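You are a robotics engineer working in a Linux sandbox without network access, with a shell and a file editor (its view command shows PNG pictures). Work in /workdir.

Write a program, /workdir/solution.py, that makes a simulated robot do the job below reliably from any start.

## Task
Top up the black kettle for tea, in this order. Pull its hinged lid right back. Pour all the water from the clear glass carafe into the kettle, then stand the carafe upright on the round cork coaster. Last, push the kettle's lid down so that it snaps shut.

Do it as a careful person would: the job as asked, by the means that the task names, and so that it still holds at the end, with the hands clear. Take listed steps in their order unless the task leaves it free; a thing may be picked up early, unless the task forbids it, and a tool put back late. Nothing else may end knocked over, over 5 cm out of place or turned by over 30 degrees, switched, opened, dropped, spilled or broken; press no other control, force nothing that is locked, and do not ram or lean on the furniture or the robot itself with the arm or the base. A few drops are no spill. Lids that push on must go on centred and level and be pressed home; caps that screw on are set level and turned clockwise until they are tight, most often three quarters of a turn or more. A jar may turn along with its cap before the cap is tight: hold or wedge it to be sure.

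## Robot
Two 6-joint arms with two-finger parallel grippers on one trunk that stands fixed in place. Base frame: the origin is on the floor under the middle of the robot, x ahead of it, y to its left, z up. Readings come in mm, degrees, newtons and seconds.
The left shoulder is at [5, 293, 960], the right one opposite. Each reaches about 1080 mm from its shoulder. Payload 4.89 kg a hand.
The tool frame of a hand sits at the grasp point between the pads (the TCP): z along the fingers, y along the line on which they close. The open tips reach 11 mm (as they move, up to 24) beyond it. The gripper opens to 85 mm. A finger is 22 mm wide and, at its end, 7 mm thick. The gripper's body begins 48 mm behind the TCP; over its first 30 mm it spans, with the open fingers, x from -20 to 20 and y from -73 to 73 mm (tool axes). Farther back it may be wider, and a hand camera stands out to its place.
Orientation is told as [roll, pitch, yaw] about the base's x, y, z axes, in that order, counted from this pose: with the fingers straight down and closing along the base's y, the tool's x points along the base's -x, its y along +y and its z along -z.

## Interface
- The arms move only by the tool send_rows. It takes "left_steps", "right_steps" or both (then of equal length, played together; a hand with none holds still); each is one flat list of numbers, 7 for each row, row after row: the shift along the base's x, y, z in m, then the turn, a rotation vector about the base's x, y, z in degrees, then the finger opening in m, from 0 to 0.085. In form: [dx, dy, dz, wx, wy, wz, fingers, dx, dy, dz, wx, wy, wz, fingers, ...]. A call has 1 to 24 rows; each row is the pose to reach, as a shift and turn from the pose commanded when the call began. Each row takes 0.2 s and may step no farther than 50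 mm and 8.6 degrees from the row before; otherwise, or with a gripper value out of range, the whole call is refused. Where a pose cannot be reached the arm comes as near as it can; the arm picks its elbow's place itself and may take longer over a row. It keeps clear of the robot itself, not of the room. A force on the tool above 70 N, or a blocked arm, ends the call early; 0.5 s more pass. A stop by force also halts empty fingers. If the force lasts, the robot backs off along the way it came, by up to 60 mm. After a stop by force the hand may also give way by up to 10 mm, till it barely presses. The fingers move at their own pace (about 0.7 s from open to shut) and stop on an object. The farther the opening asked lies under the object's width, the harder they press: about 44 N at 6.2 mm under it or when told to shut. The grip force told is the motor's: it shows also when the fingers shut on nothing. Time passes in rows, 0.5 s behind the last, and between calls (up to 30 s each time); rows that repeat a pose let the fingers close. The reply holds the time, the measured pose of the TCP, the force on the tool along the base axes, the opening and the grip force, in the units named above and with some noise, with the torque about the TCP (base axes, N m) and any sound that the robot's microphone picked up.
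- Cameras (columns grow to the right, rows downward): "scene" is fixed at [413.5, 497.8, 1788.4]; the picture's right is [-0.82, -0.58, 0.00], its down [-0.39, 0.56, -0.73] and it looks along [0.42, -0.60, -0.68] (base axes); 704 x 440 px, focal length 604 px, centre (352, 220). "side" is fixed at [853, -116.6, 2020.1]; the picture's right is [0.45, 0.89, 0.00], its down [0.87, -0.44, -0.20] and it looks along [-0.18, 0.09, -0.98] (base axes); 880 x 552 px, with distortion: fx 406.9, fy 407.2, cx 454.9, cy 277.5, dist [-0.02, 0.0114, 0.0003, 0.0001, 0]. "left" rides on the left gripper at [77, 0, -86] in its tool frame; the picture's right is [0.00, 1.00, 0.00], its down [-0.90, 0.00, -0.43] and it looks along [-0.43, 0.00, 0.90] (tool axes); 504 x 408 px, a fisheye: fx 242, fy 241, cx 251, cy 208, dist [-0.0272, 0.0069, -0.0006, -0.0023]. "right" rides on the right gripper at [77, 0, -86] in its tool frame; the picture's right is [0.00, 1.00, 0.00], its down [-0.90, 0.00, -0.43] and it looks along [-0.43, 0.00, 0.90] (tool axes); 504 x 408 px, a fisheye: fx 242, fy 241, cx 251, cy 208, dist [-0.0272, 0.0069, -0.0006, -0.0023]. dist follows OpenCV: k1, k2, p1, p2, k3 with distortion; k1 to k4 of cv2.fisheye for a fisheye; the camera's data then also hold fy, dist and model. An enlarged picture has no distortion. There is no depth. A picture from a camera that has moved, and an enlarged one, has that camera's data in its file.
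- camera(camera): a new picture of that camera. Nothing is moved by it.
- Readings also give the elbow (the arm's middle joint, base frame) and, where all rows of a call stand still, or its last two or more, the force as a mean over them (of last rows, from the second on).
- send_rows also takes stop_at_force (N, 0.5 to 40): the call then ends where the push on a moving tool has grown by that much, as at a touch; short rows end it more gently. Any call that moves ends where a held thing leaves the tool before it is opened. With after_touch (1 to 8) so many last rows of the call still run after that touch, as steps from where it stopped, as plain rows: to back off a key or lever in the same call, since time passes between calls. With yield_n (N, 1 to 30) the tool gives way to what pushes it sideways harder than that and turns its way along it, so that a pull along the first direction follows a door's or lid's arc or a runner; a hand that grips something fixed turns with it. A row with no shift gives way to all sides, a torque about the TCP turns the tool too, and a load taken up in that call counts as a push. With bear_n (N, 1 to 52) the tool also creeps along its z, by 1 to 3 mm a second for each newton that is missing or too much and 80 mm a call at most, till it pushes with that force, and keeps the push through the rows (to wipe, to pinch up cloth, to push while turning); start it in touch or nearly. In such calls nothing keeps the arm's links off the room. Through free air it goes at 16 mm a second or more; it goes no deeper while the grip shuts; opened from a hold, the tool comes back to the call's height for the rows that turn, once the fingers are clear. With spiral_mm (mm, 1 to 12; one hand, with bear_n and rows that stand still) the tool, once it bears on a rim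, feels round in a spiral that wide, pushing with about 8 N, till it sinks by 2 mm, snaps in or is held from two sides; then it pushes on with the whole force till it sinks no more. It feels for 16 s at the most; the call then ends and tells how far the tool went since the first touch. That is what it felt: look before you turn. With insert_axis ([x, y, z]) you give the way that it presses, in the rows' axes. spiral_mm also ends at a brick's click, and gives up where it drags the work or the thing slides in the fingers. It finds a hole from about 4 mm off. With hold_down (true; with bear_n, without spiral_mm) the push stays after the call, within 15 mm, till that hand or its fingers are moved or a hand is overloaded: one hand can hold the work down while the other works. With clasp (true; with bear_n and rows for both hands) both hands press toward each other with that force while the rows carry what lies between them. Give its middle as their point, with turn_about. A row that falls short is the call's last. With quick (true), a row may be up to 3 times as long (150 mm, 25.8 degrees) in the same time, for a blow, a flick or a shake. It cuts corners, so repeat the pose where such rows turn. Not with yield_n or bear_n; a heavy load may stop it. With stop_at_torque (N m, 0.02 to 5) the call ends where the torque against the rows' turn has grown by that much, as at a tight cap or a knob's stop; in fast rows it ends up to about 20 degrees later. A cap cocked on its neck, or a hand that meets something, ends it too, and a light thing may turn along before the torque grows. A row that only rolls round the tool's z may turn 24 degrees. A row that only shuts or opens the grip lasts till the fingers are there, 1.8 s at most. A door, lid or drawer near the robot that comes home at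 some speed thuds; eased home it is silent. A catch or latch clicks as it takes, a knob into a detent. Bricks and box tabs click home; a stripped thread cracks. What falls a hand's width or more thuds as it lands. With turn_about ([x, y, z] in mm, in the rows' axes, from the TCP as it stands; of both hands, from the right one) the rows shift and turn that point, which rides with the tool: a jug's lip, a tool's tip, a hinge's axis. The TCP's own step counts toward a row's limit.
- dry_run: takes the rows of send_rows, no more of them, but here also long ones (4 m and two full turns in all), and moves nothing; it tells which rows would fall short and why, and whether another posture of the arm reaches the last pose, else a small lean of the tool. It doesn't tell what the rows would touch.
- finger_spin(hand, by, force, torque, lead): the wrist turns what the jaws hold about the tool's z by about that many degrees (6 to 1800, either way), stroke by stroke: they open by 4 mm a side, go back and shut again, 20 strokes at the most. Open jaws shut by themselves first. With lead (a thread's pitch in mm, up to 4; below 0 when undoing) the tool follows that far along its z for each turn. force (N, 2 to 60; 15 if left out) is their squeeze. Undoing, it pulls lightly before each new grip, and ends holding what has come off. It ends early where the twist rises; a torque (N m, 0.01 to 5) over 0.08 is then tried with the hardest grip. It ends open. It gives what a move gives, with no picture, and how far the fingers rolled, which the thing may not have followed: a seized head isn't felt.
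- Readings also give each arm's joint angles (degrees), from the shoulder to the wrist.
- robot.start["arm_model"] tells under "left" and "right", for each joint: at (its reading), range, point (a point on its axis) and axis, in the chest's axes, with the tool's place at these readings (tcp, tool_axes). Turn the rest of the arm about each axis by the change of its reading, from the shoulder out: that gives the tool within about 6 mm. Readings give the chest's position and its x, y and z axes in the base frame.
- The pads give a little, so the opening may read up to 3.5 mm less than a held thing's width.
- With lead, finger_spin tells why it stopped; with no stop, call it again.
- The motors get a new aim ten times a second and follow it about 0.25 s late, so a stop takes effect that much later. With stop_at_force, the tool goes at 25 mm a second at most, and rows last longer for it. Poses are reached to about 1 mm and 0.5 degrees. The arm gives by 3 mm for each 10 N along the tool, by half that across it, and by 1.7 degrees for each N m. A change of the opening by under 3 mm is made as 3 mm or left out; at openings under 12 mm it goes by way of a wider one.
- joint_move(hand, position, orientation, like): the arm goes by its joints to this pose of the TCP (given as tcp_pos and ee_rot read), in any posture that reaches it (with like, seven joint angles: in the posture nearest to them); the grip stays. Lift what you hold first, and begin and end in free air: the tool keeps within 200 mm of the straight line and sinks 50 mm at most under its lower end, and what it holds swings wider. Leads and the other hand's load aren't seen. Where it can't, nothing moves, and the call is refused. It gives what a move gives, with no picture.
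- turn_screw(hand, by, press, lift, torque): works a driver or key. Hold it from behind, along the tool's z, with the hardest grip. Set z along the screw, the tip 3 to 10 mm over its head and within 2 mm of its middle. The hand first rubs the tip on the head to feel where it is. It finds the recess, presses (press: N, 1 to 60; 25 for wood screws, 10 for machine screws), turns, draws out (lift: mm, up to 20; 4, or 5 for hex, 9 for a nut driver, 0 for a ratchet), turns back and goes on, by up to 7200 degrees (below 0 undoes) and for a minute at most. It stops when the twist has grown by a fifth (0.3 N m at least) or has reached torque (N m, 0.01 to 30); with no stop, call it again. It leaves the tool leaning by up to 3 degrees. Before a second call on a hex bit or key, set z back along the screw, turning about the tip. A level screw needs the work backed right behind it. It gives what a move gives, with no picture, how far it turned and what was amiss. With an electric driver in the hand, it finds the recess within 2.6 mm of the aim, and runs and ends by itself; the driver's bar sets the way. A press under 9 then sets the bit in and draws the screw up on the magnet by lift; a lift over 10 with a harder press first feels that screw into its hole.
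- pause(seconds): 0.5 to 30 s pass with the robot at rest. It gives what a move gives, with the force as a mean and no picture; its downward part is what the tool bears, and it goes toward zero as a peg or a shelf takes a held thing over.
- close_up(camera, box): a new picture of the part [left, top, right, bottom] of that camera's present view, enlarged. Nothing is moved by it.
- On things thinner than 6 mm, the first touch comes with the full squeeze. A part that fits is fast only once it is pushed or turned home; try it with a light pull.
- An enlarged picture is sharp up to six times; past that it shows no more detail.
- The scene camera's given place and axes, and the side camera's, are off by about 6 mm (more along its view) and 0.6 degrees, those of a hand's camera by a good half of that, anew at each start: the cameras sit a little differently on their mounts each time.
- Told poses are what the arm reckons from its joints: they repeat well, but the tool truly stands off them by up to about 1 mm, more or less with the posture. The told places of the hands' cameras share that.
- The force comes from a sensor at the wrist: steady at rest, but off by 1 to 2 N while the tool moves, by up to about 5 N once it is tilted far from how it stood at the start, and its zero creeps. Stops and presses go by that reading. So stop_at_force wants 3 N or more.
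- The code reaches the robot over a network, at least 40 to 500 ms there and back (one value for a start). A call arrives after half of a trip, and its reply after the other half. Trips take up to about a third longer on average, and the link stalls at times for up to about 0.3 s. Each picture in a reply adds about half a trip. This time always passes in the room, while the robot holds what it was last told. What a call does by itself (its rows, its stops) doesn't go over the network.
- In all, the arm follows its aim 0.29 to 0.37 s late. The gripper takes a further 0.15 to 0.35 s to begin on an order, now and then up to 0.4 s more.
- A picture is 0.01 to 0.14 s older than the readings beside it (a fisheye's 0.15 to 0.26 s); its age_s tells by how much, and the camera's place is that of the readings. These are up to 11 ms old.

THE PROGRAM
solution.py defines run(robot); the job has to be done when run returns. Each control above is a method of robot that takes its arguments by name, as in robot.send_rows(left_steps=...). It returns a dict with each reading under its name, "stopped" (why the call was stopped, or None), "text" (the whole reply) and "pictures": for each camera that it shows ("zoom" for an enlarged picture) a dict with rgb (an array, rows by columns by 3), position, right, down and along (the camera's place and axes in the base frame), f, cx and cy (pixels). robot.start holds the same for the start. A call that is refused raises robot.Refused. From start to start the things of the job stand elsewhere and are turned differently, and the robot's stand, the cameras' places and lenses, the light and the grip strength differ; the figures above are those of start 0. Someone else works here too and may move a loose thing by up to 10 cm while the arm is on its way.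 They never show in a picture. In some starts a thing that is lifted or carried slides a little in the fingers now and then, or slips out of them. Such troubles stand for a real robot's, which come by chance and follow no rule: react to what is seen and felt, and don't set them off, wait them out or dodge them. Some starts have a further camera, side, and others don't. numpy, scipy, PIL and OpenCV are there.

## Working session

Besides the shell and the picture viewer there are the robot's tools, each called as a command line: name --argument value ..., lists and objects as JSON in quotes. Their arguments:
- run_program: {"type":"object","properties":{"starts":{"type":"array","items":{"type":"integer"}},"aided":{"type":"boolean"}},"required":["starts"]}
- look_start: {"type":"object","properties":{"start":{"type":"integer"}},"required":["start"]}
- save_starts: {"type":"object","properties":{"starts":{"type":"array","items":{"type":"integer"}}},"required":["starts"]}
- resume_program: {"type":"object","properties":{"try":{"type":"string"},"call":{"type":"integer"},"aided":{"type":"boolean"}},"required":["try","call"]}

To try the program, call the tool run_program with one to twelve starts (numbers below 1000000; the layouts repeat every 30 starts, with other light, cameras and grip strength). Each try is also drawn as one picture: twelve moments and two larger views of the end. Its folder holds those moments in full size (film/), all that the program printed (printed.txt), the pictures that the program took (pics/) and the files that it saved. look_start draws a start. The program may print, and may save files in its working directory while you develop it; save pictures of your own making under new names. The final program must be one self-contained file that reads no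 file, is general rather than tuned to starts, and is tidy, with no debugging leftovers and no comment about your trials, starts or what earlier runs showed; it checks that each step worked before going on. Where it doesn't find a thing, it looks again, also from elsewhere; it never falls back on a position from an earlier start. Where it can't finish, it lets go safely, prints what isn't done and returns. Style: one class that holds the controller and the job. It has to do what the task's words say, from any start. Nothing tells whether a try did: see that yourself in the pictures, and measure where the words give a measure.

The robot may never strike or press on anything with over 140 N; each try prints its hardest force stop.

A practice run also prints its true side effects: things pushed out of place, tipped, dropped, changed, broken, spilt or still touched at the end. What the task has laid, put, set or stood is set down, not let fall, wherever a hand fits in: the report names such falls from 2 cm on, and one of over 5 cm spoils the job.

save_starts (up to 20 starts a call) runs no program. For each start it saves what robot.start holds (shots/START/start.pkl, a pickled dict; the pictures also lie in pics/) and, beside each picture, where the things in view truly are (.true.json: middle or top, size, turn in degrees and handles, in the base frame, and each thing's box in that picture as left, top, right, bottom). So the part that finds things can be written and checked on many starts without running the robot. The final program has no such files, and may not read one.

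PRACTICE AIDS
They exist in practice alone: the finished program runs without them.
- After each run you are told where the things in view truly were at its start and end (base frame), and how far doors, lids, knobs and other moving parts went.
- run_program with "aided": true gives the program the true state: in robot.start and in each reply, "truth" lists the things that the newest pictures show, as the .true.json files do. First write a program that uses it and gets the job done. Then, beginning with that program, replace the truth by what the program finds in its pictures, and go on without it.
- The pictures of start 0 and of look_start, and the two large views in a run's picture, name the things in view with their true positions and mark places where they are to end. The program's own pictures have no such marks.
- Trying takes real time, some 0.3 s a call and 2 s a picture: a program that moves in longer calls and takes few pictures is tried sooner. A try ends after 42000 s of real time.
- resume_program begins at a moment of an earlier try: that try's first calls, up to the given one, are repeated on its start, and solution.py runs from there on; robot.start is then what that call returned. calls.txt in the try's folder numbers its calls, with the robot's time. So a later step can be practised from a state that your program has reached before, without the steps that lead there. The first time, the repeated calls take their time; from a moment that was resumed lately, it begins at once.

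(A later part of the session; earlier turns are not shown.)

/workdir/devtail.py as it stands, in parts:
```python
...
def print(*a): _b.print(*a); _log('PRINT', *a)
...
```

View /workdir/runs/018_start25/film.png

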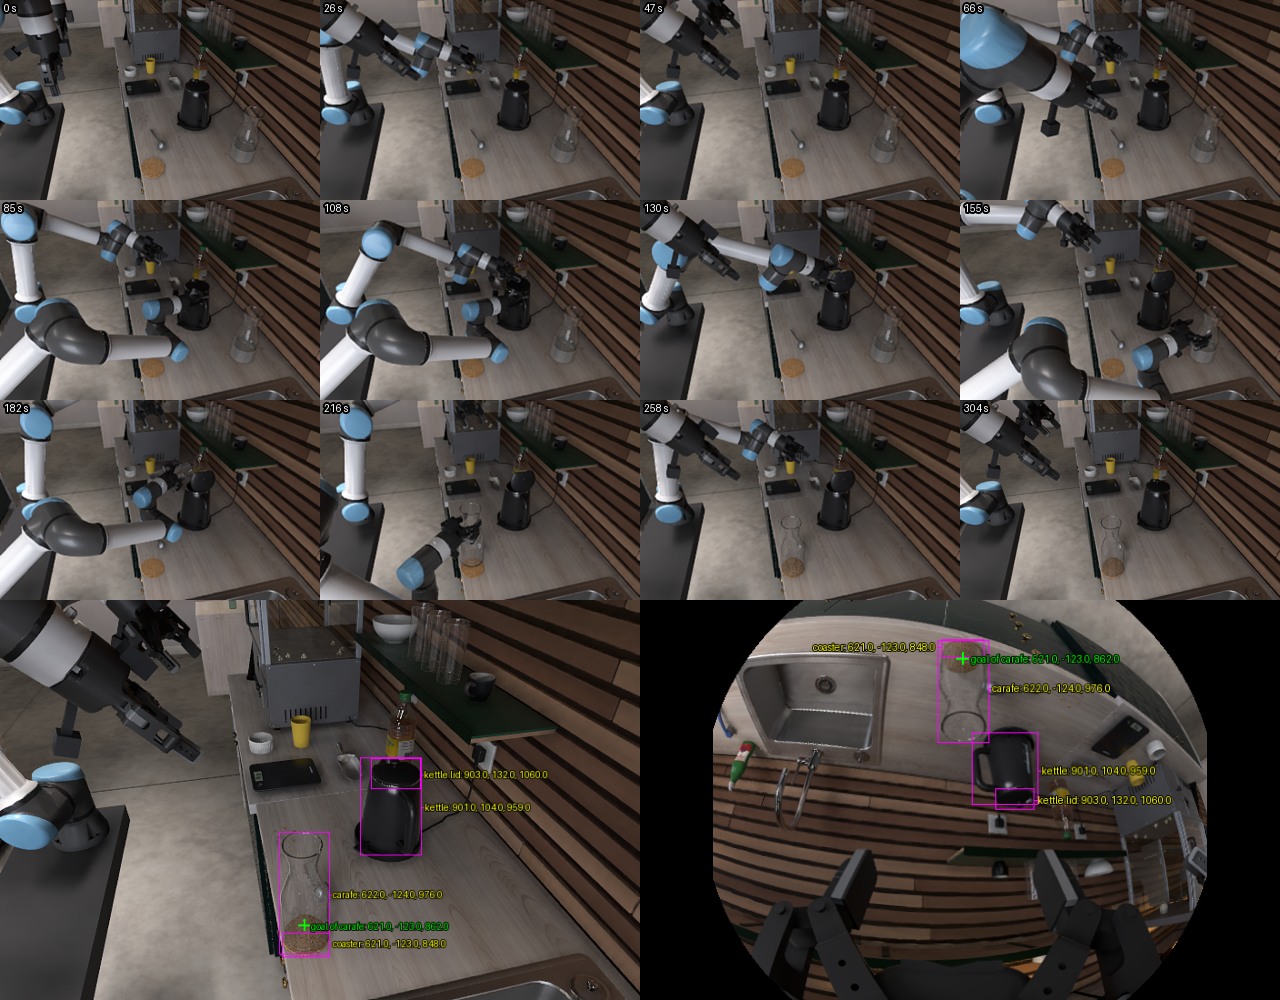

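```bash
cd /workdir && ls runs/018_start25 runs/018_start25/film runs/018_start25/pics && cat runs/018_start25/printed.txt && cut -c1-170 runs/018_start25/calls.txt
```

```text
runs/018_start25:
calls.txt
film
film.png
pics
printed.txt
solution.py

runs/018_start25/film:
00_0s.png
01_26s.png
02_47s.png
03_66s.png
04_85s.png
05_108s.png
06_130s.png
07_155s.png
08_182s.png
09_216s.png
10_258s.png
11_304s.png

runs/018_start25/pics:
000_left.json
000_left.png
000_right.json
000_right.png
000_scene.json
000_scene.png
000_side.json
000_side.png
003_zoom.json
003_zoom.png
004_zoom.json
004_zoom.png
008_zoom.json
008_zoom.png
009_zoom.json
009_zoom.png
010_zoom.json
010_zoom.png
012_zoom.json
012_zoom.png
014_zoom.json
014_zoom.png
017_zoom.json
017_zoom.png
019_zoom.json
019_zoom.png
023_zoom.json
023_zoom.png
024_zoom.json
024_zoom.png
025_zoom.json
025_zoom.png
026_zoom.json
026_zoom.png
030_zoom.json
030_zoom.png
031_zoom.json
031_zoom.png
032_zoom.json
032_zoom.png
033_zoom.json
033_zoom.png
034_zoom.json
034_zoom.png
036_zoom.json
036_zoom.png
037_zoom.json
037_zoom.png
038_zoom.json
038_zoom.png
042_zoom.json
042_zoom.png
043_zoom.json
043_zoom.png
044_zoom.json
044_zoom.png
045_zoom.json
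045_zoom.png
046_zoom.json
046_zoom.png
047_zoom.json
047_zoom.png
050_zoom.json
050_zoom.png
052_zoom.json
052_zoom.png
055_zoom.json
055_zoom.png
060_zoom.json
060_zoom.png
064_zoom.json
064_zoom.png
073_zoom.json
073_zoom.png
094_zoom.json
094_zoom.png
096_zoom.json
096_zoom.png
099_zoom.json
099_zoom.png
103_zoom.json
103_zoom.png
104_zoom.json
104_zoom.png
106_zoom.json
106_zoom.png
108_zoom.json
108_zoom.png
121_zoom.json
121_zoom.png
126_zoom.json
126_zoom.png
140_zoom.json
140_zoom.png
143_zoom.json
143_zoom.png
153_zoom.json
153_zoom.png
154_zoom.json
154_zoom.png
155_zoom.json
155_zoom.png
156_zoom.json
156_zoom.png
162_zoom.json
162_zoom.png
164_zoom.json
164_zoom.png
167_zoom.json
167_zoom.png
169_zoom.json
169_zoom.png
178_zoom.json
178_zoom.png
185_zoom.json
185_zoom.png
Done: the water is in the kettle, the carafe is on the coaster and the lid is shut.
1 2.3 s send_rows
2 4.6 s send_rows
3 5.0 s close_up
4 7.1 s close_up
5 9.8 s send_rows
6 11.1 s send_rows
7 11.4 s close_up
8 12.0 s close_up
9 19.1 s close_up
10 19.7 s close_up
11 23.2 s send_rows
12 23.6 s close_up
13 26.1 s send_rows
14 26.4 s close_up
15 28.6 s send_rows
16 29.0 s close_up
17 36.0 s send_rows
18 37.2 s send_rows
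19 37.6 s close_up
20 38.2 s close_up
21 39.3 s close_up
22 39.9 s close_up
23 41.5 s send_rows
24 42.7 s send_rows
25 43.1 s close_up
26 43.7 s close_up
27 45.8 s close_up
28 46.4 s close_up
29 47.1 s close_up
30 47.7 s close_up
31 48.5 s close_up
32 49.0 s close_up
33 51.2 s send_rows
34 53.1 s send_rows
35 53.5 s close_up
36 54.1 s close_up
37 56.0 s close_up
38 56.6 s close_up
39 57.4 s close_up
40 58.0 s close_up
41 60.9 s send_rows
42 61.2 s close_up
43 63.8 s send_rows
44 64.2 s close_up
45 66.2 s send_rows
46 66.6 s close_up
47 70.3 s send_rows
48 71.8 s send_rows
49 74.0 s send_rows
50 74.4 s close_up
51 78.8 s send_rows
52 80.2 s send_rows
53 80.6 s close_up
54 83.2 s send_rows
55 85.5 s send_rows
56 86.9 s pause
57 91.7 s send_rows
58 93.1 s pause
59 94.8 s send_rows
60 95.1 s close_up
61 98.5 s send_rows
62 100.7 s send_rows
63 102.1 s pause
64 107.5 s send_rows
65 108.9 s pause
66 110.2 s send_rows
67 112.4 s send_rows
68 114.5 s send_rows
69 116.1 s send_rows
70 119.9 s send_rows
71 123.6 s send_rows
72 126.1 s send_rows
73 128.4 s send_rows
74 130.2 s send_rows
75 133.5 s send_rows
76 133.9 s close_up
77 136.5 s send_rows
78 136.9 s close_up
79 139.0 s send_rows
80 139.3 s close_up
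81 143.6 s send_rows
82 146.6 s send_rows
83 147.0 s close_up
84 147.6 s close_up
85 151.8 s send_rows
86 152.2 s close_up
87 154.1 s send_rows
88 154.5 s close_up
89 156.7 s send_rows
90 158.1 s pause
91 161.0 s send_rows
92 163.6 s send_rows
93 165.0 s pause
94 167.4 s send_rows
95 172.9 s send_rows
96 174.2 s pause
97 175.5 s send_rows
98 175.9 s close_up
99 178.2 s send_rows
100 182.2 s send_rows
101 183.4 s send_rows
102 183.8 s close_up
103 186.2 s send_rows
104 188.1 s send_rows
105 194.0 s send_rows
106 199.8 s send_rows
107 202.2 s pause
108 204.6 s pause
109 210.6 s send_rows
110 211.9 s pause
111 216.4 s send_rows
112 219.0 s send_rows
113 219.4 s close_up
114 221.8 s send_rows
115 223.1 s send_rows
116 223.5 s close_up
117 225.5 s send_rows
118 226.9 s pause
119 231.9 s send_rows
120 233.7 s send_rows
121 235.1 s pause
122 237.8 s send_rows
123 239.6 s send_rows
124 242.1 s send_rows
125 242.4 s close_up
126 243.0 s close_up
127 243.8 s close_up
128 244.3 s close_up
129 246.8 s send_rows
130 248.2 s send_rows
131 250.1 s send_rows
132 252.7 s send_rows
133 253.1 s close_up
134 255.9 s send_rows
135 256.2 s close_up
136 258.3 s send_rows
137 258.7 s close_up
138 263.8 s send_rows
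139 264.2 s close_up
140 266.6 s send_rows
141 268.9 s send_rows
142 273.5 s send_rows
143 275.4 s send_rows
144 278.5 s send_rows
145 280.3 s send_rows
146 282.2 s send_rows
147 282.6 s close_up
148 284.9 s send_rows
149 286.1 s send_rows
150 292.0 s send_rows
151 293.2 s send_rows
152 295.4 s send_rows
153 295.7 s close_up
154 298.2 s send_rows
155 299.8 s send_rows
156 303.3 s send_rows
```

```bash
cd /workdir && for s in 20 21 22 23 24 25 26 27 28 29; do echo -n "$s: "; awk '{printf "%s", ($4=="send_rows"?"m":($4=="close_up"?"Z":($4=="pause"?"p":"?")))}' runs/018_start$s/calls.txt; echo; done; ls *.py; cat runs/018_start25/pics/025_zoom.json
```

```text
20: mmZZmmZZZZmZmZmZmmZZZZmmZZZZmZmZmZmZmmZmmpmpmZmmpmpmmmmmmmmmmZmZmZmmZZmZmZmpmmpmmmpmZmmmZmmmmppmpmmZmmZmpmmpmmmZZZZmmmmZmZmZmZmmmmmmmZmmmmmZmmm
21: mmZZmmZZZZmZmZmZmmZZZZmmZZZZmZmZmZmZmmZmmpmpmZmmpmpmmmmmmmmmmZmZmZmmZZmZmZmpmmpmmpmZmmmZmmmmppmpmmZmmZmpmmpmmmZZZZmmmmZmZmZmZmmmmmmmZmmmmmZmmm
22: mmZZmmZZZZmZmZmZmmZZZZmmZZZZmZmZmZmZmmZmmpmpmZmmpmpmmmmmmmmmmZmZmZmmZZmZmZmpmmpmmpmZmmmZmmmmppmpmmZmmZmpmmpmmmZZZZmmmmZmZmZmZmmmmmmmZmmmmmZmmm
23: mmZZmmZZZZmZmZmZmmZZZZmmZZZZmZmZmZmZmmZmmpmpmZmmpmpmmmmmmmmmmZmZmZmmZZmZmZmpmmpmmpmZmmmZmmmmmppmpmmZmmZmpmmpmmmZZZZmmmmZmZmZmZmmmmmmmZmmmmmZmmm
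24: mmZZmmZZZZmZmZmZmmZZZZmmZZZZmZmZmZmZmmZmmpmpmZmmpmpmmmmmmmmmmZmZmZmmZZmZmZmpmmpmmpmZmmmZmmmmppmpmmZmmZmpmmpmmmZZZZmmmmZmZmZmZmmmmmmmZmmmmmZmmm
25: mmZZmmZZZZmZmZmZmmZZZZmmZZZZZZZZmmZZZZZZmZmZmZmmmZmmZmmpmpmZmmpmpmmmmmmmmmmZmZmZmmZZmZmZmpmmpmmpmZmmmZmmmmppmpmmZmmZmpmmpmmmZZZZmmmmZmZmZmZmmmmmmmZmmmmmZmmm
26: mmZZmmZZZZmZmZmZmmZZZZmmZZZZmZmZmZmZmmZmmpmpmZmmpmpmmmmmmmmmmZmZmZmmZZmZmZmpmmpmmpmZmmmZmmmmppmpmmZmmZmpmmpmmmZZZZmmmmZmZmZmZmmmmmmmZmmmmmZmmm
27: mmZZmmZZZZmZmZmZmmZZZZmmZZZZmZmZmZmZmmZmmpmpmZmmpmpmmmmmmmmmmZmZmZmmZZmZmZmpmmpmmpmZmmmZmmmmppmpmmZmZmmZmZmZmpmmpmmmZZZZmmmmZmZmZmZmmmmmmmZmmmmmZmmm
28: mmZZmmZZZZmZmZmZmmZZZZmmZZZZmZmZmZmZmmZmmpmpmZmmpmpmmmmmmmmmmZmZmZmmZZmZmZmpmmpmmpmZmmmZmmmmppmpmmZmmZmpmmpmmmZZZZmmmmZmZmZmZmmmmmmmZmmmmmZmmm
29: mmZZmmZZZZmZmZmZmmZZZZmmZZZZZZZZmZmZmZmZmmZmmpmpmZmmpmpmmmmmmmmmmZmZmZmmZZmZmZmpmmpmmpmZmmmZmmmmppmpmmZmmZmpmmpmmmZZZZmmmmZmZmZmZmmmmmmmZmmmmmZmmm
ctl.py
dat.py
devtail.py
dm.py
exp1.py
exp2.py
f1.py
f2.py
f3.py
f4.py
f5.py
f6.py
f7.py
faults.py
final.py
final_v1.py
hold.py
job.py
job2.py
lib.py
mos.py
off.py
solution.py
t1.py
t10.py
t11.py
t12.py
t13.py
t14.py
t15.py
t16.py
t17.py
t18.py
t2.py
t3.py
t4.py
t5.py
t6.py
t7.py
t8.py
t9.py
tr.py
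vis.py
{"position": [349.4, 199.7, 1379.8], "right": [0.4145, 0.91, 0.0009], "down": [0.3644, -0.1669, 0.9162], "along": [0.8339, -0.3794, -0.4008], "f": 841.2, "cx": 566.4, "cy": 820.0, "age_s": 0.221}
```

```bash
cd /workdir && python3 - <<'E'
from PIL import Image, ImageDraw
import glob
# end views: last film frame, cropped big view
tiles=[]
for s in range(20,30):
    im=Image.open(f'runs/018_start{s}/film.png').crop((0,600,640,1000)).convert('RGB')
    ImageDraw.Draw(im).text((5,5),str(s),fill=(255,255,0))
    tiles.append(im)
W=Image.new('RGB',(640*3,400*4))
for i,t in enumerate(tiles): W.paste(t,(640*(i%3),400*(i//3)))
W.save('/tmp/ends018.png')
fs=['025','026','030','031','032','033','034','036','037','038','042','043','044','045','046','047']
W=Image.new('RGB',(400*4,400*4))
for i,f in enumerate(fs):
    im=Image.open(f'runs/018_start25/pics/{f}_zoom.png').convert('RGB'); sz=im.size; im.thumbnail((400,400))
    ImageDraw.Draw(im).text((5,5),f+str(sz),fill=(255,255,0))
    W.paste(im,(400*(i%4),400*(i//4)))
W.save('/tmp/s25.png')
E
```

```text
(no output)
```

View /tmp/ends018.png

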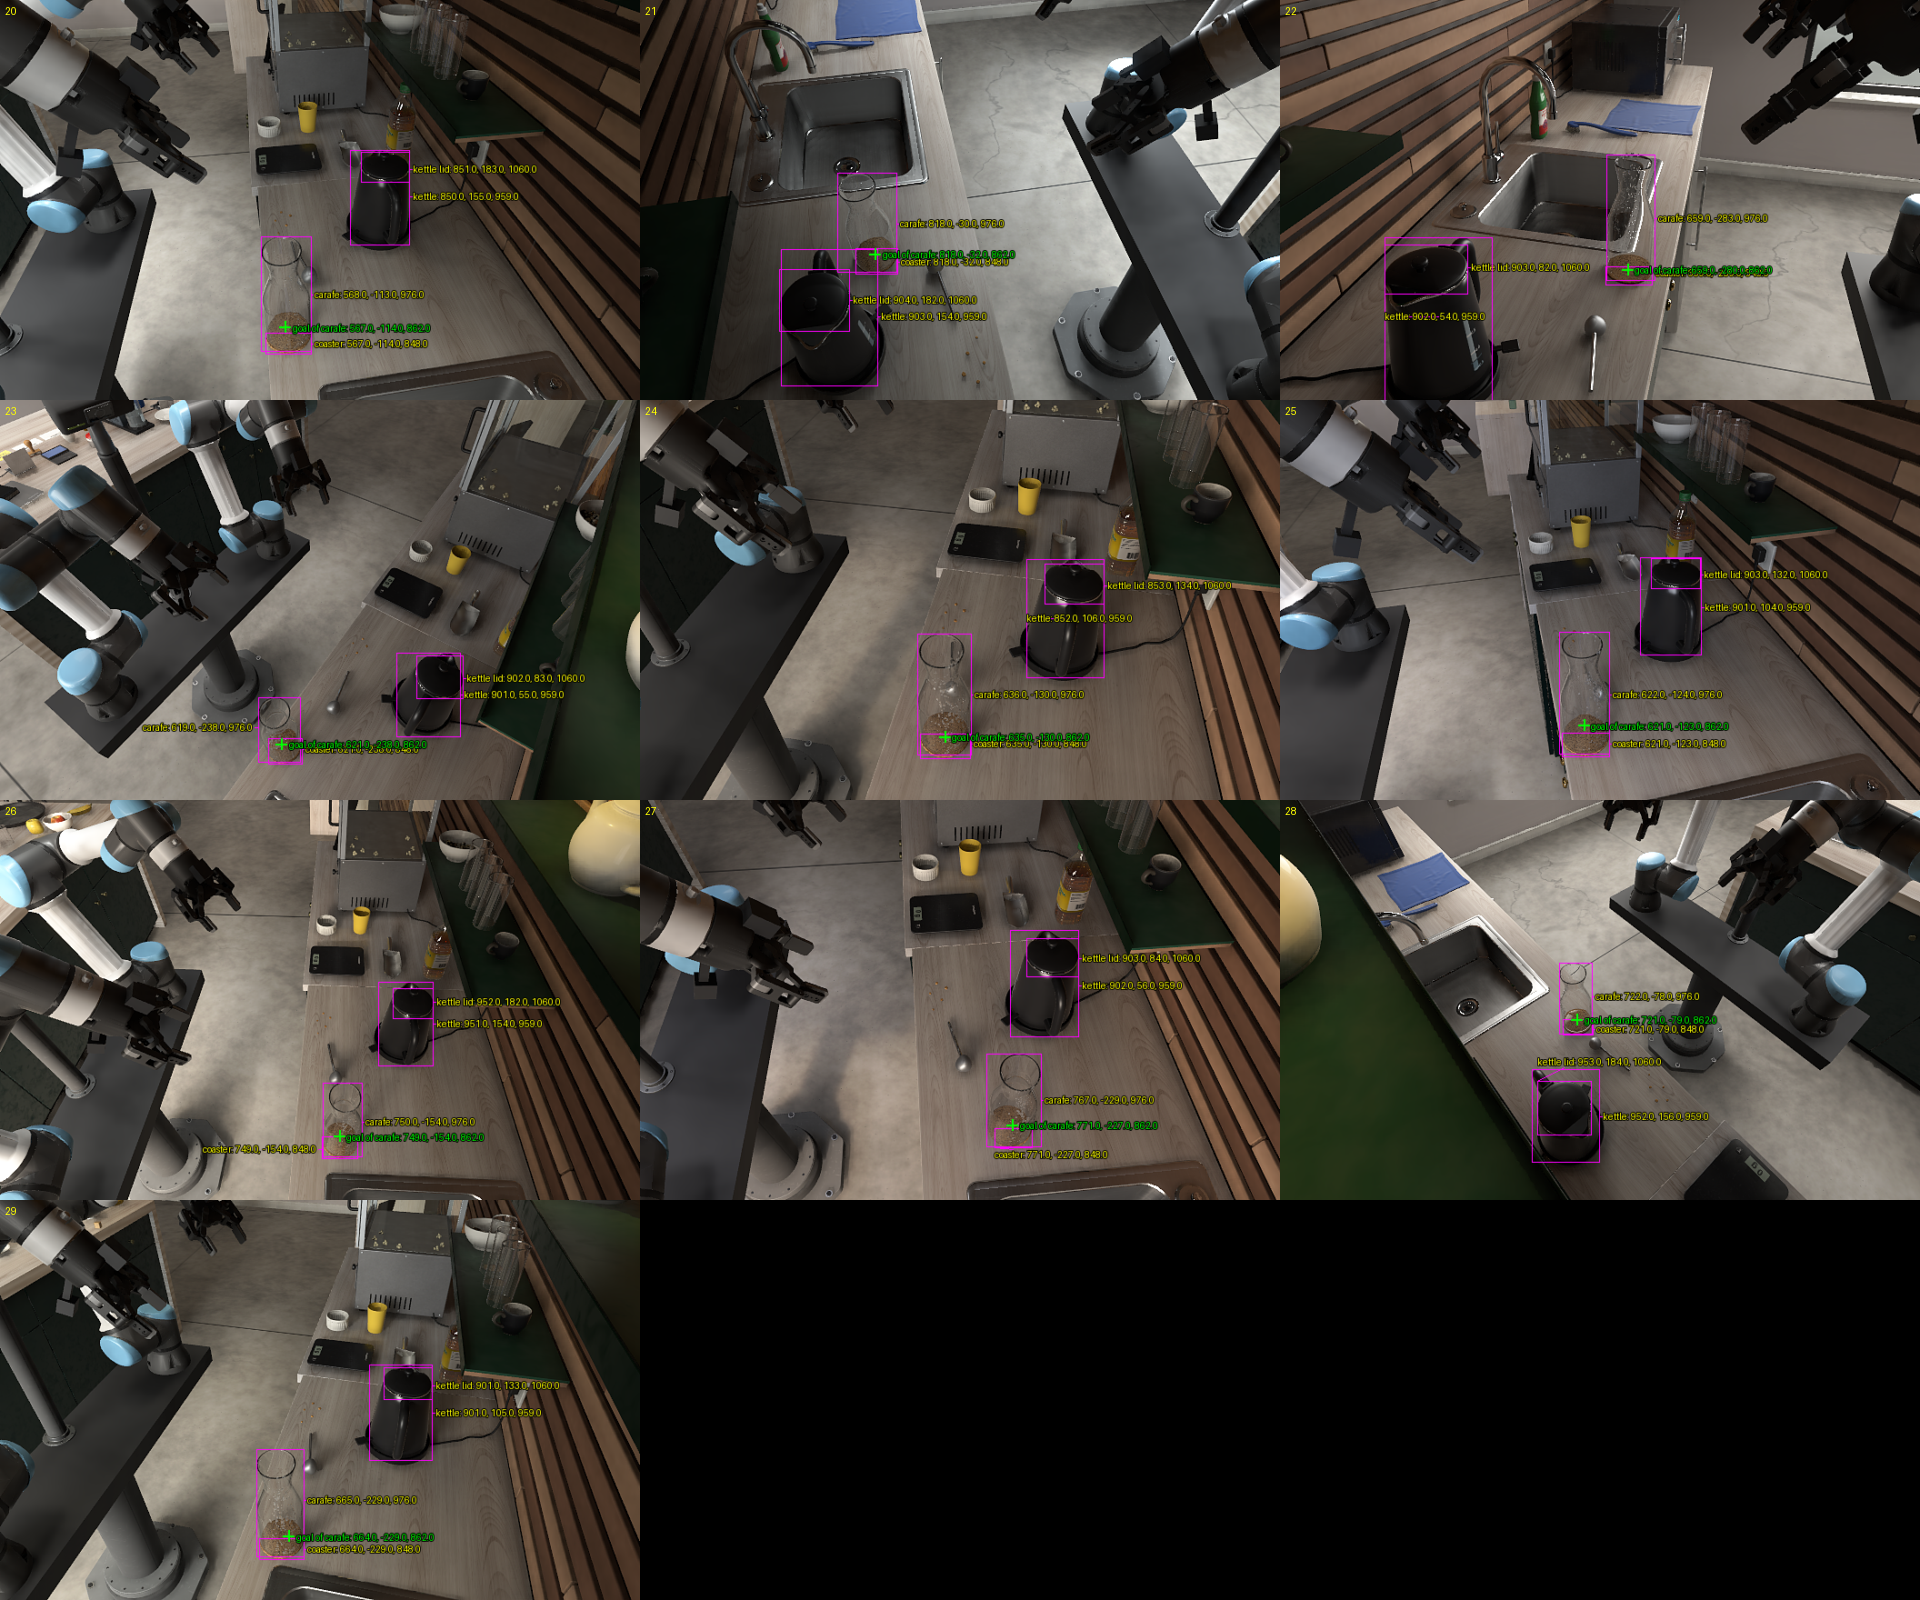

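View /tmp/s25.png

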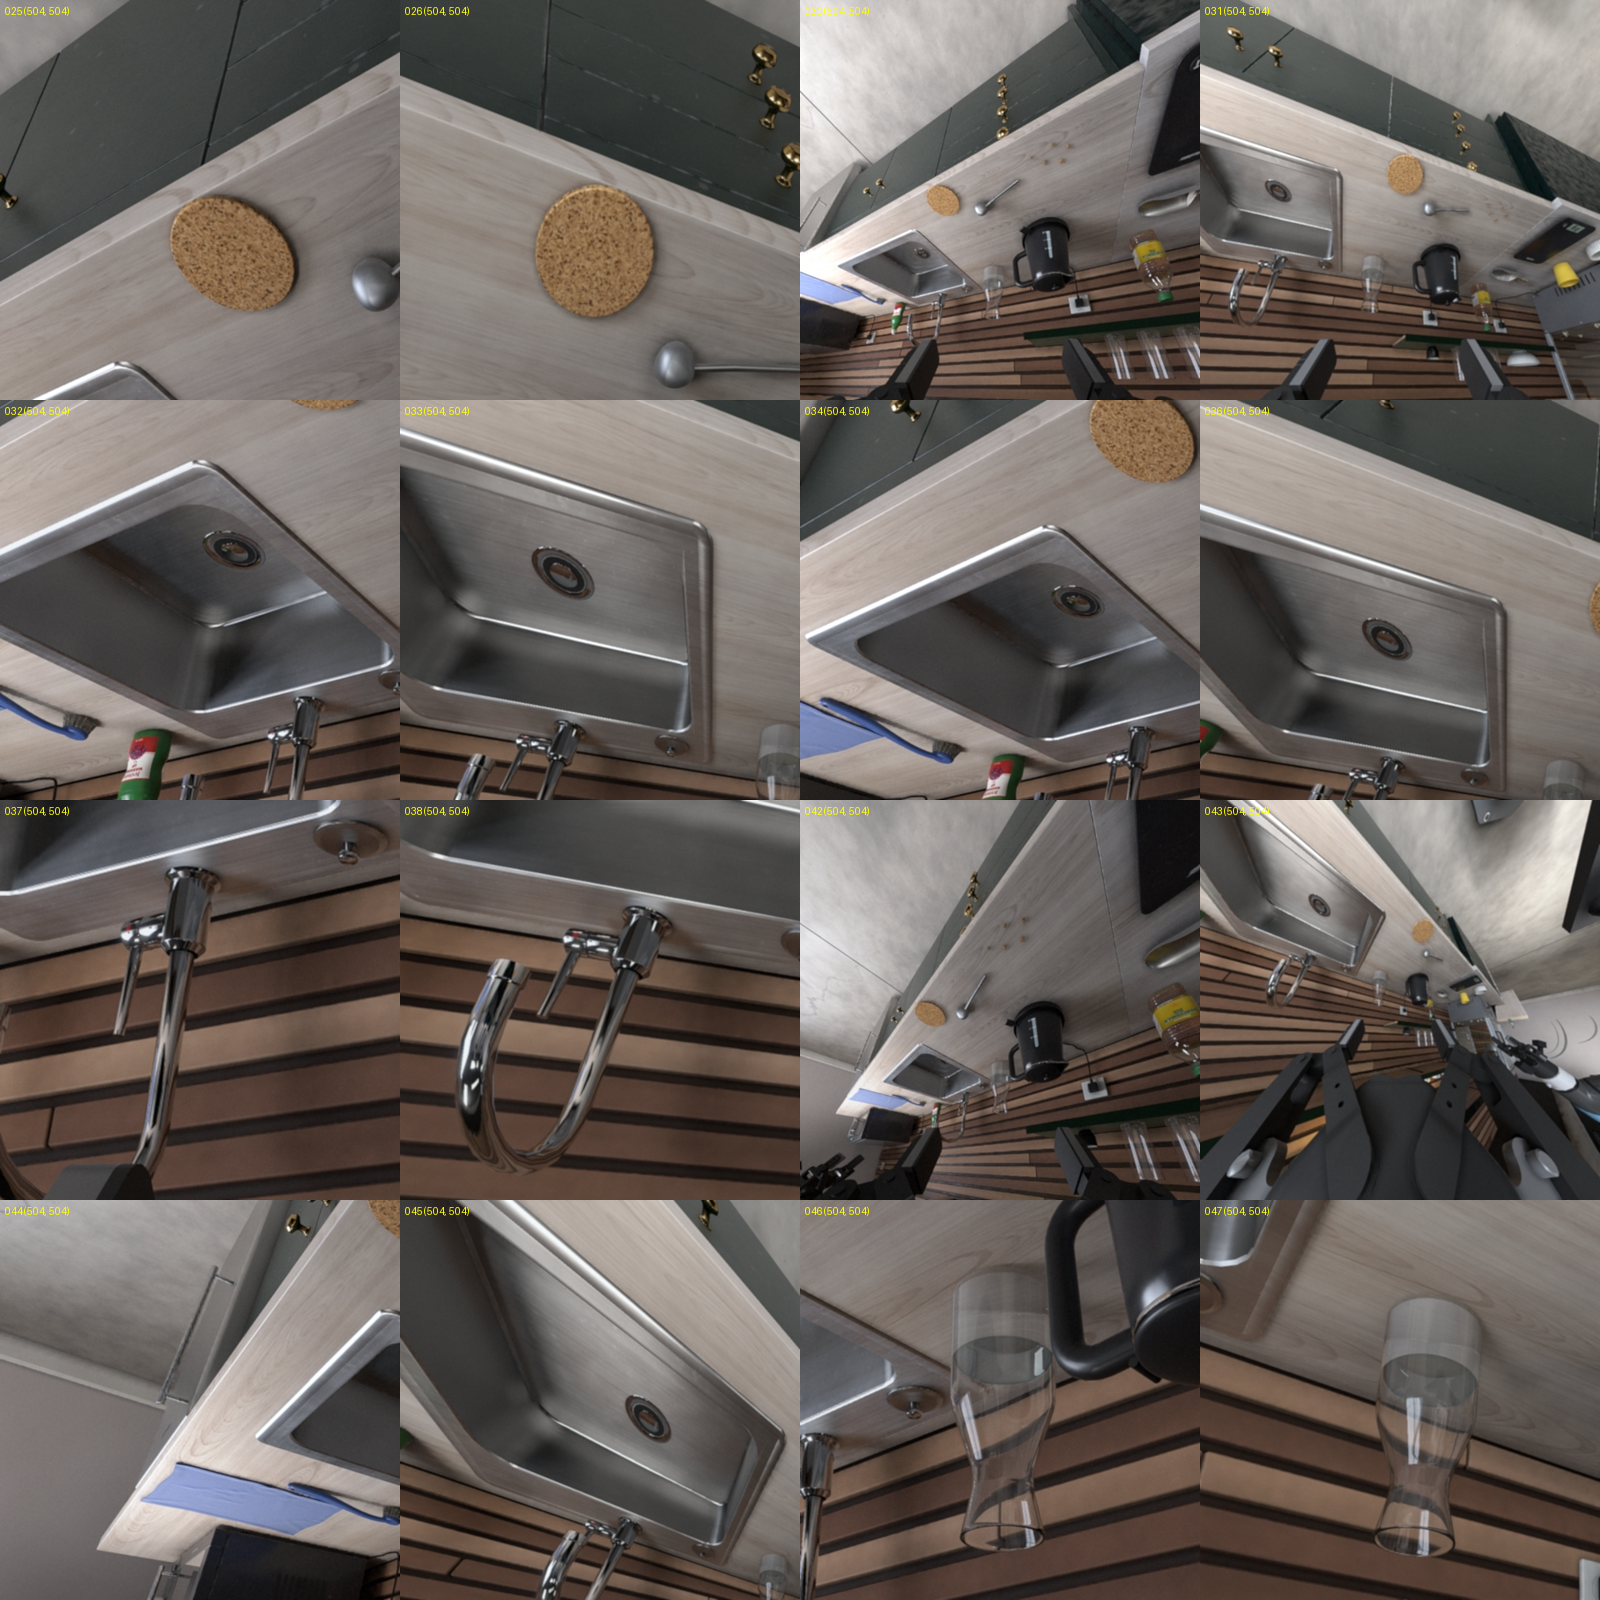

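```bash
cd /workdir && cat devtail.py; echo ------; cat dat.py | head -60; echo ------; ls -t t*.py f[0-9].py | head -5; cat t18.py | head -70; ls runs | tr '\n' ' '; nproc
```

```text
# ======== development logging (not part of the final program)
import time as _time, builtins as _b
np.set_printoptions(precision=1, suppress=True, linewidth=220)
_LOG = open('log.txt', 'w'); _T = {}; _N = []; _J = [None]
def _log(*a): _b.print(*a, file=_LOG, flush=True)
def print(*a): _b.print(*a); _log('PRINT', *a)
_fit, _scan = fit, scan
def fit(*a):
    r = _fit(*a); _N.append(f'm{r[1]:.2f}'); return r
def scan(*a):
    r = _scan(*a); _N.append(f's{r.max():.2f}'); return r
def _upd(st):
    for t in st.get('truth', []):
        o = _T.get(t['name'])
        held = _J[0] is not None and _J[0].opening[RIGHT] == 0
        if o and t['name'] in ('carafe', 'coaster', 'kettle') and not (held and t['name'] == 'carafe') and np.linalg.norm(np.subtract(o['centre'], t['centre'])) > 6:
            print('MOVED', t['name'], o['centre'], t['centre'], t['tilt'])
        _T[t['name']] = t
class _Robot:
    def __init__(s, r): s.r = r; s.start = r.start; s.Refused = r.Refused; _upd(r.start)
    def close_up(s, **k):
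        st = s.r.close_up(**k); _upd(st); return st
    def pause(s, **k):
        st = s.r.pause(**k); _upd(st); _log('    pause', st['t'], st['left_mean force'], st['right_mean force']); return st
    def send_rows(s, **k):
        st = s.r.send_rows(**k); _upd(st); h = 'left' if 'left_steps' in k else 'right'
        _log('   ', st['t'], h[0], len(k[h + '_steps']) // 7, st[h + '_tcp_pos'], 'F', st[h + '_contact_force'], 'w', st[h + '_gripper_width'], 'lid', _T.get('kettle lid', {}).get('now'), (st['stopped'] or '')[:90], st.get('heard', ''))
        return st
def _errors(j):
    out = []
    if 'kettle lid' in _T and 'kettle' in _T and j.kettle is not None:
        yaw = _T['kettle']['yaw'] + 90; p = np.array(_T['kettle lid']['pivot']) + turn(Z * yaw) @ [0, 62, -215]
        out += [f'K{j.kettle - p} yaw{j.heading - yaw:.1f} lid{(j.lid or 0) - _T["kettle lid"]["now"]:.1f}']
    if 'coaster' in _T and j.coaster is not None: out += [f'O{(j.coaster - _T["coaster"]["centre"])[:2]}']
    if 'carafe' in _T and j.in_hand is not None:
        p, a = j.neck_pose(); out += [f'H{j.in_hand} {p + 71 * a[:, 0] - _T["carafe"]["centre"]}']
    elif 'carafe' in _T and j.carafe is not None: out += [f'C{(j.carafe - _T["carafe"]["centre"])[:2]}']
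    if not _T: out += [f'K{j.kettle} {j.heading and round(j.heading, 1)} lid {j.lid and round(j.lid, 1)} C{j.carafe} O{j.coaster} H{j.in_hand}']
    return ' '.join(out)
def _wrap(name):
    f = getattr(KettleJob, name)
    def g(s, *a, **k):
        t = _time.process_time(); r = 'raised'
        try:
            r = f(s, *a, **k); return r
        finally:
            _log(name, r if isinstance(r, (bool, np.bool_, str)) else '', ' '.join(_N), _errors(s), f'{_time.process_time() - t:.1f}s'); _N.clear()
    setattr(KettleJob, name, g)
for _n in 'see_pads find_kettle see_kettle see_knob see_coaster see_carafe see_held_carafe hold_kettle open_lid take_carafe pour set_down stand_carafe shut_lid'.split(): _wrap(_n)
def run(robot):
    _J[0] = KettleJob(_Robot(robot)); _J[0].run(); _log('poured', _J[0].poured)
------
import pickle,glob,numpy as np
RUNS=sorted(glob.glob('/workdir/runs/009_*')+glob.glob('/workdir/runs/010_*'))
_c={}
def data(r):
    if r not in _c: _c[r]=pickle.load(open(r+'/data.pkl','rb'))
    return _c[r]
def get(r,tag,cam):
    return [e for e in data(r) if e['tag']==tag and e['cam']==cam][-1]
------
t18.py
t17.py
t16.py
t15.py
t14.py
import json, glob, numpy as np, cv2, time, re, pickle, sys
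import final as F
from final import *
from multiprocessing import Pool
np.set_printoptions(precision=1, suppress=True, linewidth=220)
N = []
_fit, _scan = F.fit, F.scan
def fit(*a): r = _fit(*a); N.append(f'm{r[1]:.2f}'); return r
def scan(*a): r = _scan(*a); N.append(f's{r.max():.2f}'); return r
F.fit, F.scan = fit, scan
def one(r):
    files = sorted(glob.glob(r + '/pics/*_zoom.json'))
    if r.endswith('016_start49'): files = files[:6] + files[13:16]
    class R: start = pickle.load(open('shots/0/start.pkl', 'rb'))
    j = KettleJob(R); P = {}; j.pose = lambda h: P[h]
    j.move = lambda h, p, **k: P.__setitem__(h, p)
    def zoom(h, *a):
        f = files.pop(0); p = json.load(open(f)); p['rgb'] = cv2.imread(f[:-4] + 'png')[..., ::-1]
        return make_view(p, h, P[h], j.mount[h])
    j.zoom = zoom
    for h, line in zip(HANDS, [l for l in open(r + '/log.txt') if l.startswith('    ')][:2]):
        j.look(h, j.LOOKOUTS[0][h], j.WORK_MIDDLE); P[h] = np.array(eval(line[line.index('['):line.index(']') + 1])), P[h][1]
    ok = [j.see_pads(h) for h in HANDS]; t = time.time(); ok.append(j.find_kettle())
    print(r[-11:], ok, ' '.join(N), j.kettle, '%.1f %.1f' % (j.heading, j.lid or 0), j.mount[LEFT], j.mount[RIGHT], '%.1fs' % (time.time() - t), flush=True); N.clear()
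with Pool(2) as p: p.map(one, sorted(glob.glob('runs/01[126]_*')))
002_start0 003_start3 004_start13 005_start13 006_start30 006_start32 006_start35 006_start37 007_start30 007_start35 007_start37 008_start30 008_start35 008_start37 009_start11 009_start30 009_start35 009_start8 010_start1 010_start10 010_start2 010_start4 010_start5 010_start6 010_start7 010_start9 011_start12 011_start14 012_start15 012_start16 012_start17 012_start18 012_start19 012_start3 013_start19 014_start19 015_start19 016_start17 016_start18 016_start19 016_start38 016_start41 016_start43 016_start44 016_start49 017_start31 017_start33 017_start34 017_start36 017_start39 017_start40 017_start42 017_start45 017_start46 017_start47 017_start48 017_start60 018_start20 018_start21 018_start22 018_start23 018_start24 018_start25 018_start26 018_start27 018_start28 018_start29 2
```

```bash
cd /workdir && python3 - <<'E'
from PIL import Image, ImageDraw
import glob
fs=sorted(glob.glob('runs/018_start27/pics/*_zoom.png'))
print(len(fs))
fs=fs[-18:-6]
W=Image.new('RGB',(504*4,504*3))
for i,f in enumerate(fs):
    im=Image.open(f).convert('RGB'); sz=im.size
    ImageDraw.Draw(im).text((5,5),f[-12:]+str(sz),fill=(255,255,0))
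    W.paste(im,(504*(i%4),504*(i//4)))
W.save('/tmp/s27.png')
E
```

```text
47
```

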